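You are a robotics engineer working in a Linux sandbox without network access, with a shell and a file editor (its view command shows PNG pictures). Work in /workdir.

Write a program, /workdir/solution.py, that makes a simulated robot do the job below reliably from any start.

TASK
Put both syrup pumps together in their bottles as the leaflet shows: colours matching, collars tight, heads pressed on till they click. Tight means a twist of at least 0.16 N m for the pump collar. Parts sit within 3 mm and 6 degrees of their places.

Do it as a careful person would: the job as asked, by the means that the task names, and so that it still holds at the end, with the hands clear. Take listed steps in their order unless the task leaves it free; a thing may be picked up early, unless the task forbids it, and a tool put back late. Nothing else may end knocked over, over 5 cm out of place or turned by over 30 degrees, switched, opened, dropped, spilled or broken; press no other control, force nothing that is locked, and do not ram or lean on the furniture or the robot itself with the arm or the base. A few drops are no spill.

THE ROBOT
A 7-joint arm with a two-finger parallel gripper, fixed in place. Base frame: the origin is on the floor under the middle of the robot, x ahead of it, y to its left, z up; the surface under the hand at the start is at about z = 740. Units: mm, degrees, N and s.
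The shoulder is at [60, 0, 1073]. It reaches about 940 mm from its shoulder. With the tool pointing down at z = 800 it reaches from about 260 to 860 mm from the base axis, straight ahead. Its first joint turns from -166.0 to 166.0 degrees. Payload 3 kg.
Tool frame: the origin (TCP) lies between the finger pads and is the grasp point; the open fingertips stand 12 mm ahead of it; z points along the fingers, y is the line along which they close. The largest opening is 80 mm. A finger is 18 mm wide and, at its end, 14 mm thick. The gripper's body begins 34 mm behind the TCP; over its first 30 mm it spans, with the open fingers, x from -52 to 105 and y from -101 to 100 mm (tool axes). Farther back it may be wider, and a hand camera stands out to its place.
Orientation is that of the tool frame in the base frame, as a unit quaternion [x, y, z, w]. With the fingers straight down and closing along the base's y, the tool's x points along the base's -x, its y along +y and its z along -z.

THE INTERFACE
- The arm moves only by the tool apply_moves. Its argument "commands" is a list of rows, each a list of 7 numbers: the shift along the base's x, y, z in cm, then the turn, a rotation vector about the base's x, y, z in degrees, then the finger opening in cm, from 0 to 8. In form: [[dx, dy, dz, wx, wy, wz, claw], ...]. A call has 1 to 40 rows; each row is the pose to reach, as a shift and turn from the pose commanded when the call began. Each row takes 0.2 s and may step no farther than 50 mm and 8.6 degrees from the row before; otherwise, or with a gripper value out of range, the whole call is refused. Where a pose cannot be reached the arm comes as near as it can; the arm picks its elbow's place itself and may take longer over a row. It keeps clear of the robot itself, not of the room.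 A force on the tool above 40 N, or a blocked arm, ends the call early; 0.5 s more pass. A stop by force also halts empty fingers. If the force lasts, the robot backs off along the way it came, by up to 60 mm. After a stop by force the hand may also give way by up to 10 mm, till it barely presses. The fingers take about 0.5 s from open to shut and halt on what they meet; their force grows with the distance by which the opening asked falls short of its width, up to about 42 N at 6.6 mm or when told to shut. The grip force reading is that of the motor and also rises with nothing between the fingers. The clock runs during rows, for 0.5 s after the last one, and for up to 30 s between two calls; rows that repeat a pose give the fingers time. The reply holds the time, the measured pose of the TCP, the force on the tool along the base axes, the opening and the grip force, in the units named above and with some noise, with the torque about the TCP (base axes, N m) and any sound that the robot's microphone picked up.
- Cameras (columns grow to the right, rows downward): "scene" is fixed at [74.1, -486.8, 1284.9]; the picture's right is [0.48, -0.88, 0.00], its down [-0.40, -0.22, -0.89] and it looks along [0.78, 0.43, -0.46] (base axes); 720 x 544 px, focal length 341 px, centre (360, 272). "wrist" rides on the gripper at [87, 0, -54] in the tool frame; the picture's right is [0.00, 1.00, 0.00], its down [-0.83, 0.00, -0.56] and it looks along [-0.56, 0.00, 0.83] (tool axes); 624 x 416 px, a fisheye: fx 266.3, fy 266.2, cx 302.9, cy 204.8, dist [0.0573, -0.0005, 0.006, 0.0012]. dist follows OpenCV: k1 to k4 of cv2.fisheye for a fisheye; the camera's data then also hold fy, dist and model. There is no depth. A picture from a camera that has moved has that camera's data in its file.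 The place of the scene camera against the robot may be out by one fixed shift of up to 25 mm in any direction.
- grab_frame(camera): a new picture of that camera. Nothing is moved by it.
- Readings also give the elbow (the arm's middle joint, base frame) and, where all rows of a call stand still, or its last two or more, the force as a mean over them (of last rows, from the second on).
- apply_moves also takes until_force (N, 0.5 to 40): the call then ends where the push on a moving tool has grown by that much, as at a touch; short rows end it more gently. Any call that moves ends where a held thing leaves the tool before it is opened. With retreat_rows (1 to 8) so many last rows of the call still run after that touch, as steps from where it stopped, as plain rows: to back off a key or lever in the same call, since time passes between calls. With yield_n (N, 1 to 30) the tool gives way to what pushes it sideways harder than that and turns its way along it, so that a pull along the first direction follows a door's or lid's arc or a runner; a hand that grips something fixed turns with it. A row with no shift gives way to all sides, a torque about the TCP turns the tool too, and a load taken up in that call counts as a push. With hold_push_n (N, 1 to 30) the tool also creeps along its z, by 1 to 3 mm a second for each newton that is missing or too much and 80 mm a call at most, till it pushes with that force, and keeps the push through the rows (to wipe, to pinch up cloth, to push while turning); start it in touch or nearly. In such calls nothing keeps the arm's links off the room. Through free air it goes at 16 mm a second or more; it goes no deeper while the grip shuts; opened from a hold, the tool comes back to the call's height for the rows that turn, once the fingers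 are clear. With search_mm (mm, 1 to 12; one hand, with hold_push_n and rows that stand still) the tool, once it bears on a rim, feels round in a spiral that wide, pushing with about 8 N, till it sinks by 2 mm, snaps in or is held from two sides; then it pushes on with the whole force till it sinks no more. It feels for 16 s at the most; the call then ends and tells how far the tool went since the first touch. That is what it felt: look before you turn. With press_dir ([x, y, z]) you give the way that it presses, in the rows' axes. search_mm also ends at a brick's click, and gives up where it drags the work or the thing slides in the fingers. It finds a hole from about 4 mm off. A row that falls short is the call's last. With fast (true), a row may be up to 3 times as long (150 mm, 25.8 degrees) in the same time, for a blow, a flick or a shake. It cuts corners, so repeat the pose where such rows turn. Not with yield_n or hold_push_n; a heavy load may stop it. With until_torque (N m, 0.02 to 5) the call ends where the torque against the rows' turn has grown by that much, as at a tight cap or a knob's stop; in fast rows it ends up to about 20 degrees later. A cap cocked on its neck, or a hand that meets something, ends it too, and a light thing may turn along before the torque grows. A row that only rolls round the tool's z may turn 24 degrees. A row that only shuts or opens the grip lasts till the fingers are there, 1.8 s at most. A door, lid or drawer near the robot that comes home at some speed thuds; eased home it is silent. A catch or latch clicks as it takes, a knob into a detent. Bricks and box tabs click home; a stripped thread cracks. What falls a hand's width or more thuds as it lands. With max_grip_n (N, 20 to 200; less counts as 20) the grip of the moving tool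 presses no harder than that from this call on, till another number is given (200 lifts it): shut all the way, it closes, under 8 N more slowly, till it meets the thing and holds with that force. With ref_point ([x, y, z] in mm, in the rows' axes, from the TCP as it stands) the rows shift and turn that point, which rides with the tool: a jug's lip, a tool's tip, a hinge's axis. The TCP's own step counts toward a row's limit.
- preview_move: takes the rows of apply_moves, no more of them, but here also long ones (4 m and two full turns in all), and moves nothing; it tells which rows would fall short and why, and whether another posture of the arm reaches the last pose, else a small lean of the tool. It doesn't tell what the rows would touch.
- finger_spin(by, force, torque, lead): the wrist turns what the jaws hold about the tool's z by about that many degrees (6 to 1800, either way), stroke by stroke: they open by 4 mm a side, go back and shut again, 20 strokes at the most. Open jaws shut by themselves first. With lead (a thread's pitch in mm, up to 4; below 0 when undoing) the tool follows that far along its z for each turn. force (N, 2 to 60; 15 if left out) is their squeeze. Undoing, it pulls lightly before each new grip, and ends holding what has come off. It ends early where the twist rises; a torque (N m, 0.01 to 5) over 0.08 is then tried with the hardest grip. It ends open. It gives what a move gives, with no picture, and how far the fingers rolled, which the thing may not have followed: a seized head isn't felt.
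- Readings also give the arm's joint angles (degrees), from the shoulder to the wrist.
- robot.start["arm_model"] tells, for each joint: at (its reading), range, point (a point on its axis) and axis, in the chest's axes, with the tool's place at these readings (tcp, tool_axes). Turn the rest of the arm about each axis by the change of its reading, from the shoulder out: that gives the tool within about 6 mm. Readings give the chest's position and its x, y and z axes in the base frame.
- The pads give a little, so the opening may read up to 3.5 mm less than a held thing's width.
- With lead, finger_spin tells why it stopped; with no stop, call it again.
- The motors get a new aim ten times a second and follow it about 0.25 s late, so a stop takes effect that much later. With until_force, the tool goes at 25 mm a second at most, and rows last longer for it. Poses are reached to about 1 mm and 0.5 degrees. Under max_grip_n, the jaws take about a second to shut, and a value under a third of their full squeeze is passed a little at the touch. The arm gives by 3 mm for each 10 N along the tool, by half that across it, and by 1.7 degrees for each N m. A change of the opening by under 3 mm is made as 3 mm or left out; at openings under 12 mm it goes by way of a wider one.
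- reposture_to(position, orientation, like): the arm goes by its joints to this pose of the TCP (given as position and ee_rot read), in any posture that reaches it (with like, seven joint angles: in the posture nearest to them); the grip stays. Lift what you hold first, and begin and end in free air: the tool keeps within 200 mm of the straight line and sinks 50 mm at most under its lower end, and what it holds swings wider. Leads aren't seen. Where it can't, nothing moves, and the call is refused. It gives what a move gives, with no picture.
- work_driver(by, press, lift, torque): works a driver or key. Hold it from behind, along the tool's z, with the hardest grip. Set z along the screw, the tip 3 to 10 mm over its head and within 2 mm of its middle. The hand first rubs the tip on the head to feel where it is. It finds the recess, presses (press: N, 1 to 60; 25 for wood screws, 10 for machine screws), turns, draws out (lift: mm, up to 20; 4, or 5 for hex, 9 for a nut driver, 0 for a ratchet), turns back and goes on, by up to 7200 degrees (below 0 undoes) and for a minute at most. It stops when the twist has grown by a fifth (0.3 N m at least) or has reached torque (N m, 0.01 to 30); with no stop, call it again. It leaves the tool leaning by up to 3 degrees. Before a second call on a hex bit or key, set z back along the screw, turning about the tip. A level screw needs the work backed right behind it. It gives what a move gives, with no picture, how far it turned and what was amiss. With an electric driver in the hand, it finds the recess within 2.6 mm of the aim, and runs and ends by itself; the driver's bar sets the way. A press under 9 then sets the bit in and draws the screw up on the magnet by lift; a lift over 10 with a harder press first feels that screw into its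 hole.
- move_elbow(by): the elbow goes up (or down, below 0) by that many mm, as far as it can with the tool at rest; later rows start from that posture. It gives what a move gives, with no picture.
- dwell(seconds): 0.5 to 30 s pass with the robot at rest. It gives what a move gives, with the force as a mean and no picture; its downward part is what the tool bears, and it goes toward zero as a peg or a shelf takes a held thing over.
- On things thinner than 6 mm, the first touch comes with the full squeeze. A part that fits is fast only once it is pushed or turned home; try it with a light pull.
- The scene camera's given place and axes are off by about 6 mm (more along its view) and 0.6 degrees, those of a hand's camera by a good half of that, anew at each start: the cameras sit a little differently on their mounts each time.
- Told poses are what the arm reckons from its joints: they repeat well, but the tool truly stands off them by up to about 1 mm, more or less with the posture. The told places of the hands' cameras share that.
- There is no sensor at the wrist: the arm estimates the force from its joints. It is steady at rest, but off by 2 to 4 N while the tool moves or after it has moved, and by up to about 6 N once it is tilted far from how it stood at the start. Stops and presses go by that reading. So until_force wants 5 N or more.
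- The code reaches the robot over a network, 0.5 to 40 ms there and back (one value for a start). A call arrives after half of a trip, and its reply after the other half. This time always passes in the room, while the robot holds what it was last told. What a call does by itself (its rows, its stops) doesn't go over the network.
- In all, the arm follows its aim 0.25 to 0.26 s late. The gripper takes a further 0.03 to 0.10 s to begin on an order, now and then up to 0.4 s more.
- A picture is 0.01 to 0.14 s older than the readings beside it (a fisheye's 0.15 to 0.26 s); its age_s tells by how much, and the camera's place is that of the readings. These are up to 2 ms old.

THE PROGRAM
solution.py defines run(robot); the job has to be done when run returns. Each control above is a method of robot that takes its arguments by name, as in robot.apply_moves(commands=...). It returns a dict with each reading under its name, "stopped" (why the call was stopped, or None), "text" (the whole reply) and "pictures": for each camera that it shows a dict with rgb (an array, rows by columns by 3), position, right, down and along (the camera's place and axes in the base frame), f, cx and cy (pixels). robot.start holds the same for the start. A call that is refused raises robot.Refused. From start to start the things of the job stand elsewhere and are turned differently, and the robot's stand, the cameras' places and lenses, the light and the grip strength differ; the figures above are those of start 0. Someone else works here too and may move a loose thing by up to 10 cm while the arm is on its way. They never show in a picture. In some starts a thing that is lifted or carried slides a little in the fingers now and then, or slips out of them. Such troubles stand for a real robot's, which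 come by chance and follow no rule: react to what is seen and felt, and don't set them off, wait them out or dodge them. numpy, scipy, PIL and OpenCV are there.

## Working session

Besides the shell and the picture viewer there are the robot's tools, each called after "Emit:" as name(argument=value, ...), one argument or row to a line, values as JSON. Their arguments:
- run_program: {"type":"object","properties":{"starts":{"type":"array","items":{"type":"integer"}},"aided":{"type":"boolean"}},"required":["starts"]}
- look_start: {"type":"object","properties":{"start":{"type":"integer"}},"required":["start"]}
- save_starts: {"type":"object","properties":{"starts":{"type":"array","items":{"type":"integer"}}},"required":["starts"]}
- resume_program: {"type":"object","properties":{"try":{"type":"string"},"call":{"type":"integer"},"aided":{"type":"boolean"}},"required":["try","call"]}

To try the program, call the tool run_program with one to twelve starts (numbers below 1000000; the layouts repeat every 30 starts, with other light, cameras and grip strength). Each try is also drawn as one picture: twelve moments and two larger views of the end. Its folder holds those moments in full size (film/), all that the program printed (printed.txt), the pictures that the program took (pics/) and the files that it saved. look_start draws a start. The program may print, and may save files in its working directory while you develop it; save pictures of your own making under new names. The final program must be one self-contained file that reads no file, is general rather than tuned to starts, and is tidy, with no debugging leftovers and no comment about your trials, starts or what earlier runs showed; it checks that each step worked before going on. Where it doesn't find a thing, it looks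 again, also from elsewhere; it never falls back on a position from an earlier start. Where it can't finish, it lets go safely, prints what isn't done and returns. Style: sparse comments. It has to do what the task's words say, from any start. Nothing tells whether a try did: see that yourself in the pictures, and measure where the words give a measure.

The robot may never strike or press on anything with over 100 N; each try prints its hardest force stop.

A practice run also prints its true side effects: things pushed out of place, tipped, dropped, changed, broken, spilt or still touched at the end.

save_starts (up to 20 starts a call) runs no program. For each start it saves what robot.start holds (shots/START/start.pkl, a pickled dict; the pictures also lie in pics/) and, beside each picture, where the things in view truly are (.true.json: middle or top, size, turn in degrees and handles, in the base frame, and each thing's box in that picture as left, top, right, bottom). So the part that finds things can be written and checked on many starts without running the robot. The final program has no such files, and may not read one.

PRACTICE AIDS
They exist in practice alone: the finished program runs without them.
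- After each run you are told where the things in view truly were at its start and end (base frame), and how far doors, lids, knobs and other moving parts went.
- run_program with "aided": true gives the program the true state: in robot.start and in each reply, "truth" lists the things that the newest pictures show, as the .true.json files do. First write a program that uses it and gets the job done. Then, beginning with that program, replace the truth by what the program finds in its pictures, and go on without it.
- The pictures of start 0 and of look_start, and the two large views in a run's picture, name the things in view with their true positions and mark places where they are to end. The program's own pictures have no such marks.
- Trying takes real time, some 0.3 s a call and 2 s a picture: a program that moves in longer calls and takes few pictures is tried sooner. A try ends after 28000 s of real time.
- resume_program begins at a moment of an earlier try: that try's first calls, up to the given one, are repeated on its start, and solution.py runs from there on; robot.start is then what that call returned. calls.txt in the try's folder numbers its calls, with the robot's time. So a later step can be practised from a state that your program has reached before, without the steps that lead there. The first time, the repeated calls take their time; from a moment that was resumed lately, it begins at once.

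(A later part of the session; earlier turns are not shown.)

```bash
cd /workdir; ls dev; wc -l dev/[a-z]_*.py
```

```text
a_base.py
b_things.py
c_arm.py
col1.py
d_view.py
d_wfind.py
e1.py
e2.py
e3.py
e_plan.py
ed.py
f_job.py
ft.py
g1.py
g10.py
g11.py
g2.py
g3.py
g3b.py
g4.py
g5.py
g6.py
g7.py
g8.py
g9.py
hand.py
inject.py
inject2.py
lay.py
lay2.py
lay3.py
lg.sh
lib0.py
m1.py
m2.py
m3.py
meas.py
meas1.py
meas2.py
meas3.py
mk.sh
mkroom.py
off.py
par.pkl
par3.pkl
sh.py
sh2.py
show.py
t1.py
t10.py
t11.py
t12.py
t13.py
t2.py
t3.py
t4.py
t5.py
t6.py
t7.py
t8.py
t9.py
t_kin.py
t_plan.py
x.sh
y.sh
z_log.py
    90 dev/a_base.py
   157 dev/b_things.py
   343 dev/c_arm.py
   214 dev/d_view.py
   289 dev/d_wfind.py
   304 dev/e_plan.py
   552 dev/f_job.py
     9 dev/t_kin.py
     7 dev/t_plan.py
    34 dev/z_log.py
  1999 total
```

```bash
cd /workdir; cat dev/f_job.py
```

```text
# ---------------------------------------------------------------- job

STEPS = list(itertools.product(("barrel", "spring", "plunger", "collar", "head"), ("red", "green")))
TWIST = 0.25
SURE, LIKELY = 1.4, 1.22
WANTED = [("head", "red"), ("head", "green"), ("collar", None), ("barrel", None), ("plunger", "red"),
          ("plunger", "green"), ("spring", None)]


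class Scout:
    """Looks about and keeps the room up to date."""

    def __init__(self, arm):
        self.arm, self.room, self.shoulder = arm, arm.room, arm.kin.shoulder * [1, 1, 0]
        self.mount, self.gains = np.zeros(6), np.ones(3)
        self.calibrated = self.untouched = False

    def look(self):
        arm = self.arm
        time.sleep(0.15)
        reply = arm.robot.grab_frame(camera="wrist")
        view = View(reply["pictures"]["wrist"], arm.pos, arm.rot, arm.width, self.mount, self.gains)
        log_view(view, reply)
        return view

    def look_from(self, pos, rot, cost):
        """A list with the picture from the best of some tool poses, empty if none of them can be reached."""
        arm = self.arm
        cost = cost + posture_cost(self.room, pos, rot, arm.q)
        for i in np.argsort(cost)[:min(120, np.isfinite(cost).sum())]:
            pose = pos[i][None], rot[i][None], max(arm.width, arm.opening)
            if self.room.hand_gap(*pose, held=arm.held) > 15 and self.room.height(*pose, arm.held) > 35:
                try:
                    arm.travel(pos[i], rot[i])
                except Unreachable:
                    continue
                return [self.look()]
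        return []

    def look_down(self, radius, azimuth):
        """A picture from high over the table."""
        pull, sink = grid([0, 40, 80], [0, 30])
        rot = np.tile(about_z(azimuth) @ about_y(15) @ DOWN, (len(pull), 1, 1))
        eye = self.shoulder + (radius + np.sign(400 - radius) * pull)[:, None] * level(azimuth)
        eye[:, 2] = 1225 - radius / 10 - sink
        return self.look_from(eye - rot @ CAMERA, rot, (pull + sink) / 20)

    def look_round(self, centre, heights):
        """Pictures to all sides from over a place."""
        out, views = (np.array([*centre[:2], 0]) - self.shoulder), []
        swings = np.array([-95.0, -10, 75, 160])
        for swing, height in zip(swings if self.arm.q[6] > -35 else swings[::-1], heights):
            pull, rise = grid([0, 50, 100, 160, 230], [0, 40, 80, 130])
            pos = self.shoulder + out - pull[:, None] * unit(out) + (height + rise)[:, None] * UP
            rot = np.tile(about_z(heading(out) + swing) @ DOWN, (len(pos), 1, 1))
            views += self.look_from(pos, rot, (pull + rise) / 30)
        return views

    def look_at(self, part, earlier=()):
        """A close picture of a part, from another side than the earlier ones."""
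        azimuth, dip, aside, distance = grid(np.arange(0, 360, 20.0), (45.0, 55, 65, 75), (0, -12), (140, 180))
        sight = level(azimuth) * np.cos(np.radians(dip))[:, None] - np.sin(np.radians(dip))[:, None] * UP
        eyes = part.middle - (distance + 25 * (part.kind == "barrel"))[:, None] * sight
        rot = about_z(azimuth) @ about_y(dip + aside - 56) @ DOWN
        cost = 6 * hidden_share(part, eyes, self.room.besides(part)) + np.abs(dip - 50) / 15 - aside / 30 + distance / 30
        for view in earlier:
            cost += 3 * np.cos(np.radians(azimuth - heading(part.middle - view.eye))) ** 2
        return self.look_from(eyes - rot @ CAMERA, rot, cost)

    def look_over(self, radius, azimuths):
        side = 1 if self.arm.q[0] > np.mean(azimuths) else -1
        return [view for azimuth in sorted(azimuths)[::-side] for view in self.look_down(radius, azimuth)]

    def overview(self):
        """Finds the stand, the tray, the board and the leaflet."""
        room, views, bottles = self.room, [], None
        for radius, azimuths in ((250, (-35, 0, 35)), (480, (-60, -20, 20, 60))):
            views += self.look_over(radius, azimuths)
            if not self.calibrated and views:
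                pixels = np.concatenate([view.rgb[view.clear()] for view in views]) + 5.0
                self.gains[:] = np.median(pixels[:, 1:2] / pixels, 0)
            bottles = views and find_stand(views, self.shoulder + [450, 0, 0], 750)
            if bottles:
                break
        else:
            raise Lost("the bottles are not to be seen")
        centre = stand_pose(bottles)[0]
        for offsets in ((-30, 0, 30), (-55, -15, 15, 55)):
            steep = self.look_over(540, heading(centre - self.shoulder[:2]) + np.array(offsets))
            views += steep
            bottles = (steep and find_stand(steep, centre, 200)) or bottles
            if not self.calibrated:
                bottles = calibrate(views, bottles)
            tray, board = find_slab(views, "blue", TRAY, centre), find_slab(views, "wood", BOARD, centre)
            board = board and fit_board(nearest_views(views, board.at(0, 0, BOARD), 3), board)
            leaflet = board and find_leaflet(views, board, centre)
            if tray and leaflet:
                room.tray, room.leaflet = tray, leaflet
                room.set_board(board)
                room.set_stand(bottles)
                room.set_stand(fit_stand(steep, fit_stand(views, room.stand, 8), 4))
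                return views
        raise Lost("the tray, the board or the leaflet is not to be seen")

    def survey(self):
        room, first = self.room, not self.calibrated
        room.loose = []
        for _ in range(2):
            views = self.overview()
            near = self.look_round(room.plate.centre, top_of(room.stand) + np.array([54, 94, 54, 94]))
            both = near + nearest_views(views, room.bottles[0].pos, 3)
            stand = calibrate(both, room.bottles) if first else fit_stand(near, fit_stand(both, room.stand, 7), 3)
            log("mount", self.mount * 10, support(stand, near))
            if len(near) > 2 and support(stand, near)[0] > (0.5 if first else 0.35):
                break
        else:
            raise Lost("the bottles do not show clearly")
        room.set_stand(stand)
        self.calibrated = self.untouched = True
        for view in views:
            view.maps.clear()
        views = views[-3:] + near + self.look_round(room.board.centre, [900] * 4)
        room.set_board(fit_board(views[-4:], room.board, (0,)) or room.board)
        self.take_stock(views)
        log_room(self)

    def follow_stand(self, views, unsure):
        """Keeps up with the stand, which may have slid under a push or a twist."""
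        before = [t for t in self.room.stand if t is not unsure]
        after = fit_stand(views, fit_stand(views, before, 9, [unsure]), 3, [unsure])
        share, shift = support(after, views, [unsure])[0], max(norm(a.pos - b.pos) for a, b in zip(after, before))
        log("  follow", after[0].pos - before[0].pos, after[1].pos - before[1].pos, "%.2f" % share)
        if share < 0.33:
            raise Moved("the bottles are no longer where they were")
        if shift > 1.5:
            self.room.set_stand(after)

    def check_board(self, view):
        """The board is light, and a part that was taken off it may have nudged it."""
        near = [holder for holder in self.room.holders if norm(holder.middle - view.pos) < 200]
        share, shown = support(near, [view], self.room.besides(*near))
        if shown * len(near) > 0.7 and share < 0.4 and not self.untouched:
            raise Moved("the board is no longer where it was")

    def missing(self, kind, colour):
        return (1 if colour else 2) - sum(t.kind == kind and t.colour == colour for t in self.room.things)

    def expected(self, kind, colour):
        slab = self.room.tray if kind in SQUAT else self.room.board
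        return self.room.last_seen.get((kind, colour), slab.centre)

    def take_stock(self, views, wanted=WANTED, centre=None, half=320):
        """Looks in the pictures for the parts that are missing."""
        for kind, colour in wanted:
            middle, tried = self.expected(kind, colour) if centre is None else centre, []
            while self.missing(kind, colour) > 0:
                if not self.find(Hunt(self.room, views, kind, colour), middle, half, tried):
                    break

    def find(self, hunt, centre, half, tried):
        """Notes one more part if it can; what is doubtful gets a closer look."""
        doubtful = []
        for place in hunt.places(centre, half)[:6]:
            if all(norm(p - place) > 20 for p in tried):
                mark, part = hunt.judge(place)
                if mark > SURE and (part.kind not in SQUAT or part.axis[2] > 0.99):
                    return self.note(mark, part)
                if mark > 0.6:
                    doubtful.append((mark, place, part))
        for _, place, part in sorted(doubtful, key=lambda f: -f[0]):
            if len(tried) < 3 and all(norm(p - place) > 20 for p in tried):
                tried.append(place)
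                if self.note(*self.study(part, hunt.views)):
                    return True
        return False

    def note(self, mark, part):
        if mark > LIKELY:
            log("found", part, part.middle, part.axis * 10, "%.2f" % mark, truth_of(part))
            self.room.loose.append(part)
        return mark > LIKELY

    def study(self, part, earlier=()):
        """A mark for the part and its pose, from two close pictures and the nearest earlier one."""
        self.room.loose.append(part)
        try:
            views = self.look_at(part)
            views += self.look_at(part, views)
        finally:
            self.room.loose.remove(part)
        views += nearest_views(earlier, part.middle, 1)
        return Hunt(self.room, views, part.kind, part.colour).judge(part.at(SPOTS[part.kind][1]))

    def parts(self, kind, colour):
        """The loose parts of a kind; one that is missing is looked for near and far."""
        room = self.room
        around = [self.expected(kind, colour), None, room.board.centre, room.tray.centre, room.plate.centre]
        around += [room.board.at(x, y, 0.0) for x in (-160, 160) for y in (-160, 160)]
        for centre in around:
            if centre is None:
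                self.survey()
            if centre is None and self.missing(kind, colour) > 0:
                views = self.look_over(480, heading(room.plate.centre - self.shoulder) + np.array([-55, -20, 20, 55]))
                self.take_stock(views, [(kind, colour)], half=700)
            elif self.missing(kind, colour) > 0:
                self.take_stock(self.look_round(centre, [910] * 4), [(kind, colour)], centre)
            found = [t for t in room.loose if t.kind == kind and t.colour == colour]
            if found:
                return found
        raise Lost(f"the {Thing(kind, UP, None, colour)} is not to be found")


class Job:
    def __init__(self, robot):
        self.room = Room(robot.start)
        self.robot, self.arm = robot, Arm(robot, self.room)
        self.scout = Scout(self.arm)
        self.source, self.fast, self.done = None, False, set()

    def choose(self, kind, colour):
        """The best grasp on a part for this bottle; what lies badly or in the way is first laid elsewhere."""
        for _ in range(6):
            parts = self.scout.parts(kind, colour if kind in ("plunger", "head") else None)
            grasp, end = next_move(self.room, parts, self.room.stacks[colour][0], self.arm.q)
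            if end is None:
                return grasp
            log("  MOVE", grasp.part, grasp.part.axis * 10, grasp.pos, grasp.width, grasp.span, "cost", grasp.cost, end.pos)
            self.take(grasp)
            self.lift()
            self.lay_down(end)
        raise Lost(f"the {kind} cannot be laid ready")

    def take(self, grasp):
        """Closes the fingers on a part, after a last look at it."""
        arm, room, part = self.arm, self.room, grasp.part
        arm.opening = grasp.opening
        arm.travel(grasp.pos - RUN_IN * grasp.rot[:, 2], grasp.rot)
        view, others = self.scout.look(), room.besides(part)
        self.scout.check_board(view)
        spin = 4 * (part.kind == "head" or abs(part.axis[2]) < 0.7)
        seen = adjust(part, [view], (2.5, 2.5, 0.3), (0.3, 0.3, spin), others, reaches=(5, 3, 2, 1.5, 1))
        share, shown = support([seen], [view], others)
        log("  before grasp", seen.middle - part.middle, turn_of(seen.rot @ part.rot.T), "%.2f %.2f" % (share, shown), truth_of(seen))
        if shown > 0.25 and share < 0.3:
            room.forget(part)
            raise Moved(f"the {part} is no longer where it was")
        if norm(seen.middle - part.middle) > 4:
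            room.forget(part)
            if share > 0.55:
                room.loose.append(seen)
            raise Trouble(f"the {part} has shifted")
        swing, height = about_z(turn_of(seen.rot @ part.rot.T)[2]), (grasp.pos - part.pos) @ part.axis
        pos, rot = grasp.pos + (seen.at(height) - part.at(height)) * [1, 1, 0], swing @ grasp.rot
        room.forget(part)
        self.scout.untouched = False
        arm.line(pos - 32 * rot[:, 2], rot)
        if arm.line(pos, rot, step=3, until_force=9) and norm(arm.pos - pos) > 2.5:
            room.failed.append(grasp)
            raise Moved(f"the fingers met something beside the {part}")
        held = gripped(seen, arm.pos, arm.rot)
        arm.fingers(0)
        log("  held", held.pos, held.axis * 10, arm.width)
        if not grasp.width - 2 < arm.width + 1.2 < grasp.span + 2:
            room.failed.append(grasp)
            raise Trouble(f"the fingers missed the {part}")
        arm.held, arm.grip = held, arm.width
        self.source = Grasp(held.carried(pos, rot), pos, rot, grasp.opening)

    def lift(self):
        """Takes the part up and, from far out, in over the middle of the table."""
        arm = self.arm
        if arm.shift(70 * UP, step=25):
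            arm.rows([arm.aim] * 2)
            raise Trouble(f"the {arm.held} did not come up freely")
        pos, rot = arm.aim
        out = (pos - arm.kin.shoulder) * [1, 1, 0]
        pos = pos - unit(out) * (norm(out) - 670)
        q, spare = arm.kin.solve(pos[None], rot[None])
        if norm(out) > 700 and spare[0] > 3 and self.room.gap(q, arm.width, arm.held)[0] > 20:
            with contextlib.suppress(Unreachable):
                arm.travel(pos, rot)

    def let_go(self, opening):
        arm = self.arm
        if arm.reply["stopped"] and arm.force[2] > 4:
            arm.shift(0.6 * UP)
        arm.held = None
        arm.fingers(opening)
        arm.withdraw()

    def lay_down(self, end):
        """Puts the part in the fingers on the table and looks how it has come to rest."""
        arm = self.arm
        arm.travel(end.pos + 45 * UP, end.rot)
        arm.line(end.pos + 14 * UP, step=5, until_force=8)
        arm.line(end.pos, step=2, until_force=7)
        self.let_go(end.opening)
        self.room.forget(end.part)
        self.scout.note(*self.scout.study(end.part))

    def see_held(self, view, doubt):
        """Measures how the part sits in the fingers; it may have slid."""
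        part = self.arm.held.carried(view.pos, view.rot)
        spring, spin = part.kind == "spring", 0.3 + 4 * (part.kind == "head")
        across = unit(np.cross(view.rot[:, 1], part.axis))
        axes = np.column_stack([across, np.cross(part.axis, across), part.axis])

        def measure(guess, slack):
            seen = adjust(guess, [view], (slack, slack / 5, slack), (slack / 2, slack, spin), axes=axes, pivot=view.pos,
                          reaches=(5, 3, 2, 1.5, 1))
            share = support([seen], [view])[0] + (coils(view, seen) / 2 if spring else 0)
            return share - (angle_between(seen.axis, part.axis) + norm(seen.middle - part.middle)) / 100, seen

        share, seen = measure(part, 1.0)
        log("  in hand", (seen.pos - part.pos) @ view.rot, turn_of(seen.rot @ part.rot.T) @ axes, "%.2f" % share, truth_of(seen), 'nominal', truth_of(part))
        log_held(part)
        if doubt or (not spring and (share < 0.7 or norm(seen.middle - part.middle) > 1.5)):
            share += 0.05
            for roll in (0, -7, 7, -14, 14):
                for x, z, lean in itertools.product((0, -6, 6), (0, 6, 12, -6), (0, -10, 10)):
                    guess = part.carried(view.rot @ [x, 0, z], turn(axes @ [roll, lean, 0]), view.pos)
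                    share, seen = max((share, seen), measure(guess, 4.0), key=lambda f: f[0])
                if share > 0.55:
                    break
            log("  SLID?", (seen.pos - part.pos) @ view.rot, turn_of(seen.rot @ part.rot.T) @ axes, "%.2f" % share, truth_of(seen))
            if share < 0.33 and not spring:
                raise Trouble(f"it does not show how the {part} sits in the fingers")
        self.arm.held = in_tool(seen, view.pos, view.rot)
        return seen

    def see_stack(self, view, colour, held):
        """Measures where the bottle stands, close up."""
        room, stack = self.room, self.room.stacks[colour]
        shown = [t for t in stack if t.kind in ("bottle", "barrel", "collar")]
        others = [t for t in room.besides(*shown) if t.kind != "spring"] + [held]
        seen = fit([view], lambda x: [t.carried([*x, 0], np.eye(3)) for t in shown], (1.5, 1.5), others, (4, 2.5, 1.5, 1))
        share, visible = support(seen, [view], others)
        log("  stack", seen[0].pos - stack[0].pos, "%.2f %.2f" % (share, visible))
        if visible > 0.15 and share < 0.3:
            raise Moved("the bottles are no longer where they were")
        return seen[0].pos if visible > 0.15 else stack[0].pos

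    def tool_for(self, spot, height, bottle):
        """The tool pose that holds the part upright over a spot, a head with its spout the right way."""
        held, rot = self.arm.held, self.arm.aim[1]
        rot = turn(np.degrees(np.cross(rot @ held.axis, UP))) @ rot
        if held.kind == "head":
            rot = about_z(heading(bottle.rot[:, 0]) - heading(rot @ held.rot[:, 0])) @ rot
        return np.array([*spot[:2], height]) - rot @ held.pos, rot

    def held_height(self):
        return (self.arm.pos + self.arm.rot @ self.arm.held.pos)[2]

    def lower(self, spot, bottle):
        """Lowers the part into its place by feel; tells whether it went in."""
        arm, (home, catch, _, low) = self.arm, PLACES[self.arm.held.kind]
        heights = np.arange(home - (7.0 if arm.held.kind == "plunger" else 1.0), low)
        pos, rot = self.tool_for(spot, 0, bottle)
        gaps = self.room.hand_gap(pos + np.outer(heights, UP), np.tile(rot, (len(heights), 1, 1)), wide_open(arm.held))
        deepest = min(low - 2, heights[gaps < 2.5].max(initial=heights[0] - 1) + 1)
        arm.line(pos + self.held_height() * UP, rot)
        for height, step in ((925 if arm.held.kind == "barrel" else catch + 5, 5), (deepest, 2)):
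            if height < self.held_height() and arm.line(pos + height * UP, rot, step=step, until_force=7):
                break
        log("  lowered to", self.held_height(), arm.force, arm.width)
        # a head cannot feel for its stem, which gives way
        if self.held_height() >= low and arm.held.kind != "head":
            arm.rows([arm.aim] * 5, hold_push_n=8, search_mm=5, press_dir=[0, 0, -1])
            log("  SEARCH", self.held_height(), arm.pos - pos, arm.reply["stopped"])
        return self.held_height() < low

    def insert(self, colour):
        """Brings the part in the fingers to where it may be let go, screwed or pressed."""
        arm, bottle, (home, _, high, _) = self.arm, self.room.stacks[colour][0], PLACES[self.arm.held.kind]
        rots, costs = placings(self.room, arm.held, bottle, arm.q)
        if not np.isfinite(costs.min()):
            raise Trouble(f"the {arm.held} cannot be brought over the bottle")
        rot = rots[costs.argmin()]
        arm.travel(np.array([*bottle.pos[:2], high]) - rot @ arm.held.pos, rot)
        for attempt in range(3):
            view = self.scout.look()
            spot = self.see_stack(view, colour, self.see_held(view, attempt > 0))
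            if self.held_height() < high - 4:
                arm.shift((high - self.held_height()) * UP)
            inside = self.lower(spot, bottle)
            hollow = arm.held.kind == "plunger" and self.held_height() < home - 5
            if inside and not hollow:
                return
            arm.shift((high - self.held_height()) * UP, step=10)
            if hollow:
                self.done.remove((self.room.stacks[colour].pop().kind, colour))
                raise Trouble("there is no spring under the plunger")
        raise Moved(f"the {arm.held} does not go in")

    def spin(self, by, **options):
        arm = self.arm
        stopped = arm.read(self.robot.finger_spin(by=by, force=20, lead=3 * float(np.sign(by)), **options))
        arm.opening = arm.width
        log("  spin", stopped, arm.pos, arm.width, arm.reply["clock"])
        return "torque asked" in (stopped or "")

    def press(self):
        """Presses a head on till it clicks or will go no farther."""
        arm, home = self.arm, False
        for _ in range(10):
            arm.rows([(arm.aim[0] - 1.5 * k * UP, arm.aim[1]) for k in (1, 2, 2)], pressing=True)
            home = "snap" in arm.reply["text"] or "click" in arm.reply["text"] or arm.force[2] > 32
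            if home or arm.reply["stopped"]:
                break
        log("  pressed", self.held_height(), arm.force, home)
        arm.rows([(arm.pos + 0.3 * UP, arm.aim[1])] * 2)
        return home

    def seat(self):
        """Screws or presses the part in the fingers if it needs that; tells whether it is fast."""
        part = self.arm.held
        if part.kind == "collar":
            square = angle_between(self.arm.rot[:, 2], -UP) < 2.5 and norm(part.pos[:2]) < 2.5
            return square and any(self.spin(360, torque=TWIST) for _ in range(5))
        return part.kind != "head" or self.press()

    def bring(self, kind, colour):
        """Takes a part to its bottle and seats it."""
        arm, room = self.arm, self.room
        self.take(self.choose(kind, colour))
        bottle = room.stacks[colour][0]
        home = Thing(kind, [*bottle.pos[:2], PLACES[kind][0]], bottle.rot, arm.held.colour)
        self.fast = False
        self.lift()
        try:
            self.insert(colour)
            self.fast = self.seat()
        except Dropped:
            if norm((arm.pos - bottle.pos)[:2]) > 60:
                raise
        room.stacks[colour].append(home)
        self.let_go(wide_open(home))

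    def inspect(self, views, colour):
        """Where the newest part sits on its bottle, if it is to be seen there; a spring has to be out of sight."""
        stack = self.room.stacks[colour]
        home, others = stack[-1], [t for t in self.room.besides(stack[-1]) if t.kind != "spring"]
        if home.kind == "spring":
            log("  inspect spring", ["%.3f" % clutter(view, stack[1]) for view in views], truth_of(home))
            return home if np.mean([clutter(view, stack[1]) for view in views]) < 0.125 else None
        turns = {"plunger": (1, 1, 0), "head": (1, 1, 6)}.get(home.kind, (0.5, 0.5, 0))
        guesses = [home.moved(home.at(rise)) for rise in (0, 6, 12, 19, 26, 34, 42)]
        share, seen = likeliest(guesses, views, (0.7, 0.7, 3), turns, others, pivot=home.pos)
        if share < 0.5 and home.kind == "head":
            guesses = [home.carried(rise * UP, turn(tilt * level(a)), home.at(12))
                       for tilt, rise in ((18, 10), (36, 14)) for a in range(0, 360, 45)]
            share, seen = max((share, seen), likeliest(guesses, views, (4, 4, 4), (10, 10, 8), others), key=lambda f: f[0])
        log("  inspect", home, seen.pos - home.pos, turn_of(seen.rot @ home.rot.T), "%.2f" % share, truth_of(seen))
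        return seen if share > 0.4 else None

    def confirm(self, kind, colour):
        """Looks whether the part sits right, and mends it if it does not."""
        scout, stack = self.scout, self.room.stacks[colour]
        views = scout.look_round(stack[0].pos, [top_of(stack) + 65] * (3 if self.fast else 4))
        scout.follow_stand(views, stack[-1])
        stack, seen = self.room.stacks[colour], self.inspect(views, colour)
        home = stack.pop()
        if seen and kind == "spring" and not self.fast:
            scout.take_stock(views, [(kind, None)], home.pos)
            seen = seen if scout.missing(kind, None) else None
        if seen is None:
            self.room.forget(home)
            raise Trouble(f"the {home} is not on its bottle")
        if angle_between(seen.axis, UP) > 10:
            self.room.loose.append(seen)
            raise Trouble(f"the {home} lies aslant on its bottle")
        proud = (seen.pos - home.pos)[2] > (4 if kind == "plunger" else 2.2)
        askew = kind == "head" and abs(turn_of(seen.rot @ home.rot.T)[2]) > 4
        try:
            if proud or askew or (kind in SQUAT and not self.fast):
                log("  MEND")
                self.mend(seen, stack[0])
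            else:
                self.done.add((kind, colour))
        finally:
            stack.append(home)

    def mend(self, part, bottle):
        """Takes a part that does not sit right once more and seats it again."""
        grasp = best_grasp(self.room, part, bottle, self.arm.q)
        if grasp is None:
            raise Lost(f"the {part} cannot be set right")
        self.room.loose.append(part)
        try:
            self.take(grasp)
            jammed, self.fast = self.fast, False
            if part.kind != "collar":
                self.lower(bottle.pos, bottle)
            elif jammed:
                self.spin(-500)
            self.fast = self.seat()
        finally:
            self.room.loose = [t for t in self.room.loose if norm(t.pos - part.pos) > 20]
            self.let_go(wide_open(part))

    def recover(self):
        """Frees the hand: a part that it still holds goes back to where it came from."""
        arm = self.arm
        with contextlib.suppress(Dropped):
            if arm.held is not None:
                self.lay_down(self.source)
                return
        arm.fingers(min(80, max(arm.width, arm.opening) + 8))
        if self.room.gap(arm.q[None], arm.opening)[0] < 15:
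            arm.withdraw()

    def left(self):
        return [step for step in STEPS if step not in self.done]

    def work(self):
        self.arm.line([*self.arm.pos[:2], max(self.arm.pos[2], 1130)])
        tries, surveyed, troubled = [], False, False
        while self.left():
            step = kind, colour = self.left()[0]
            log("##", *step, self.arm.reply["clock"], "call", CALLS[0])
            tries.append(step)
            if tries.count(step) > 9:
                raise Lost(f"the {kind} will not sit right")
            try:
                if troubled:
                    self.recover()
                if not surveyed:
                    self.scout.survey()
                surveyed, troubled = True, False
                if self.room.stacks[colour][-1].kind != kind:
                    self.bring(kind, colour)
                self.confirm(kind, colour)
            except Lost:
                raise
            except Trouble as trouble:
                log("TROUBLE", trouble)
                surveyed, troubled = surveyed and not isinstance(trouble, Moved), True


def run(robot):
    job = Job(robot)
    try:
        job.work()
    except (Trouble, robot.Refused) as trouble:
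        left = ", ".join(f"{kind} ({colour} bottle)" for kind, colour in job.left())
        print(f"Stopped because {trouble}. Not done: {left}.")
        with contextlib.suppress(Trouble, robot.Refused):
            job.recover()
    with contextlib.suppress(Trouble, robot.Refused):
        job.arm.shift(50 * UP)
```

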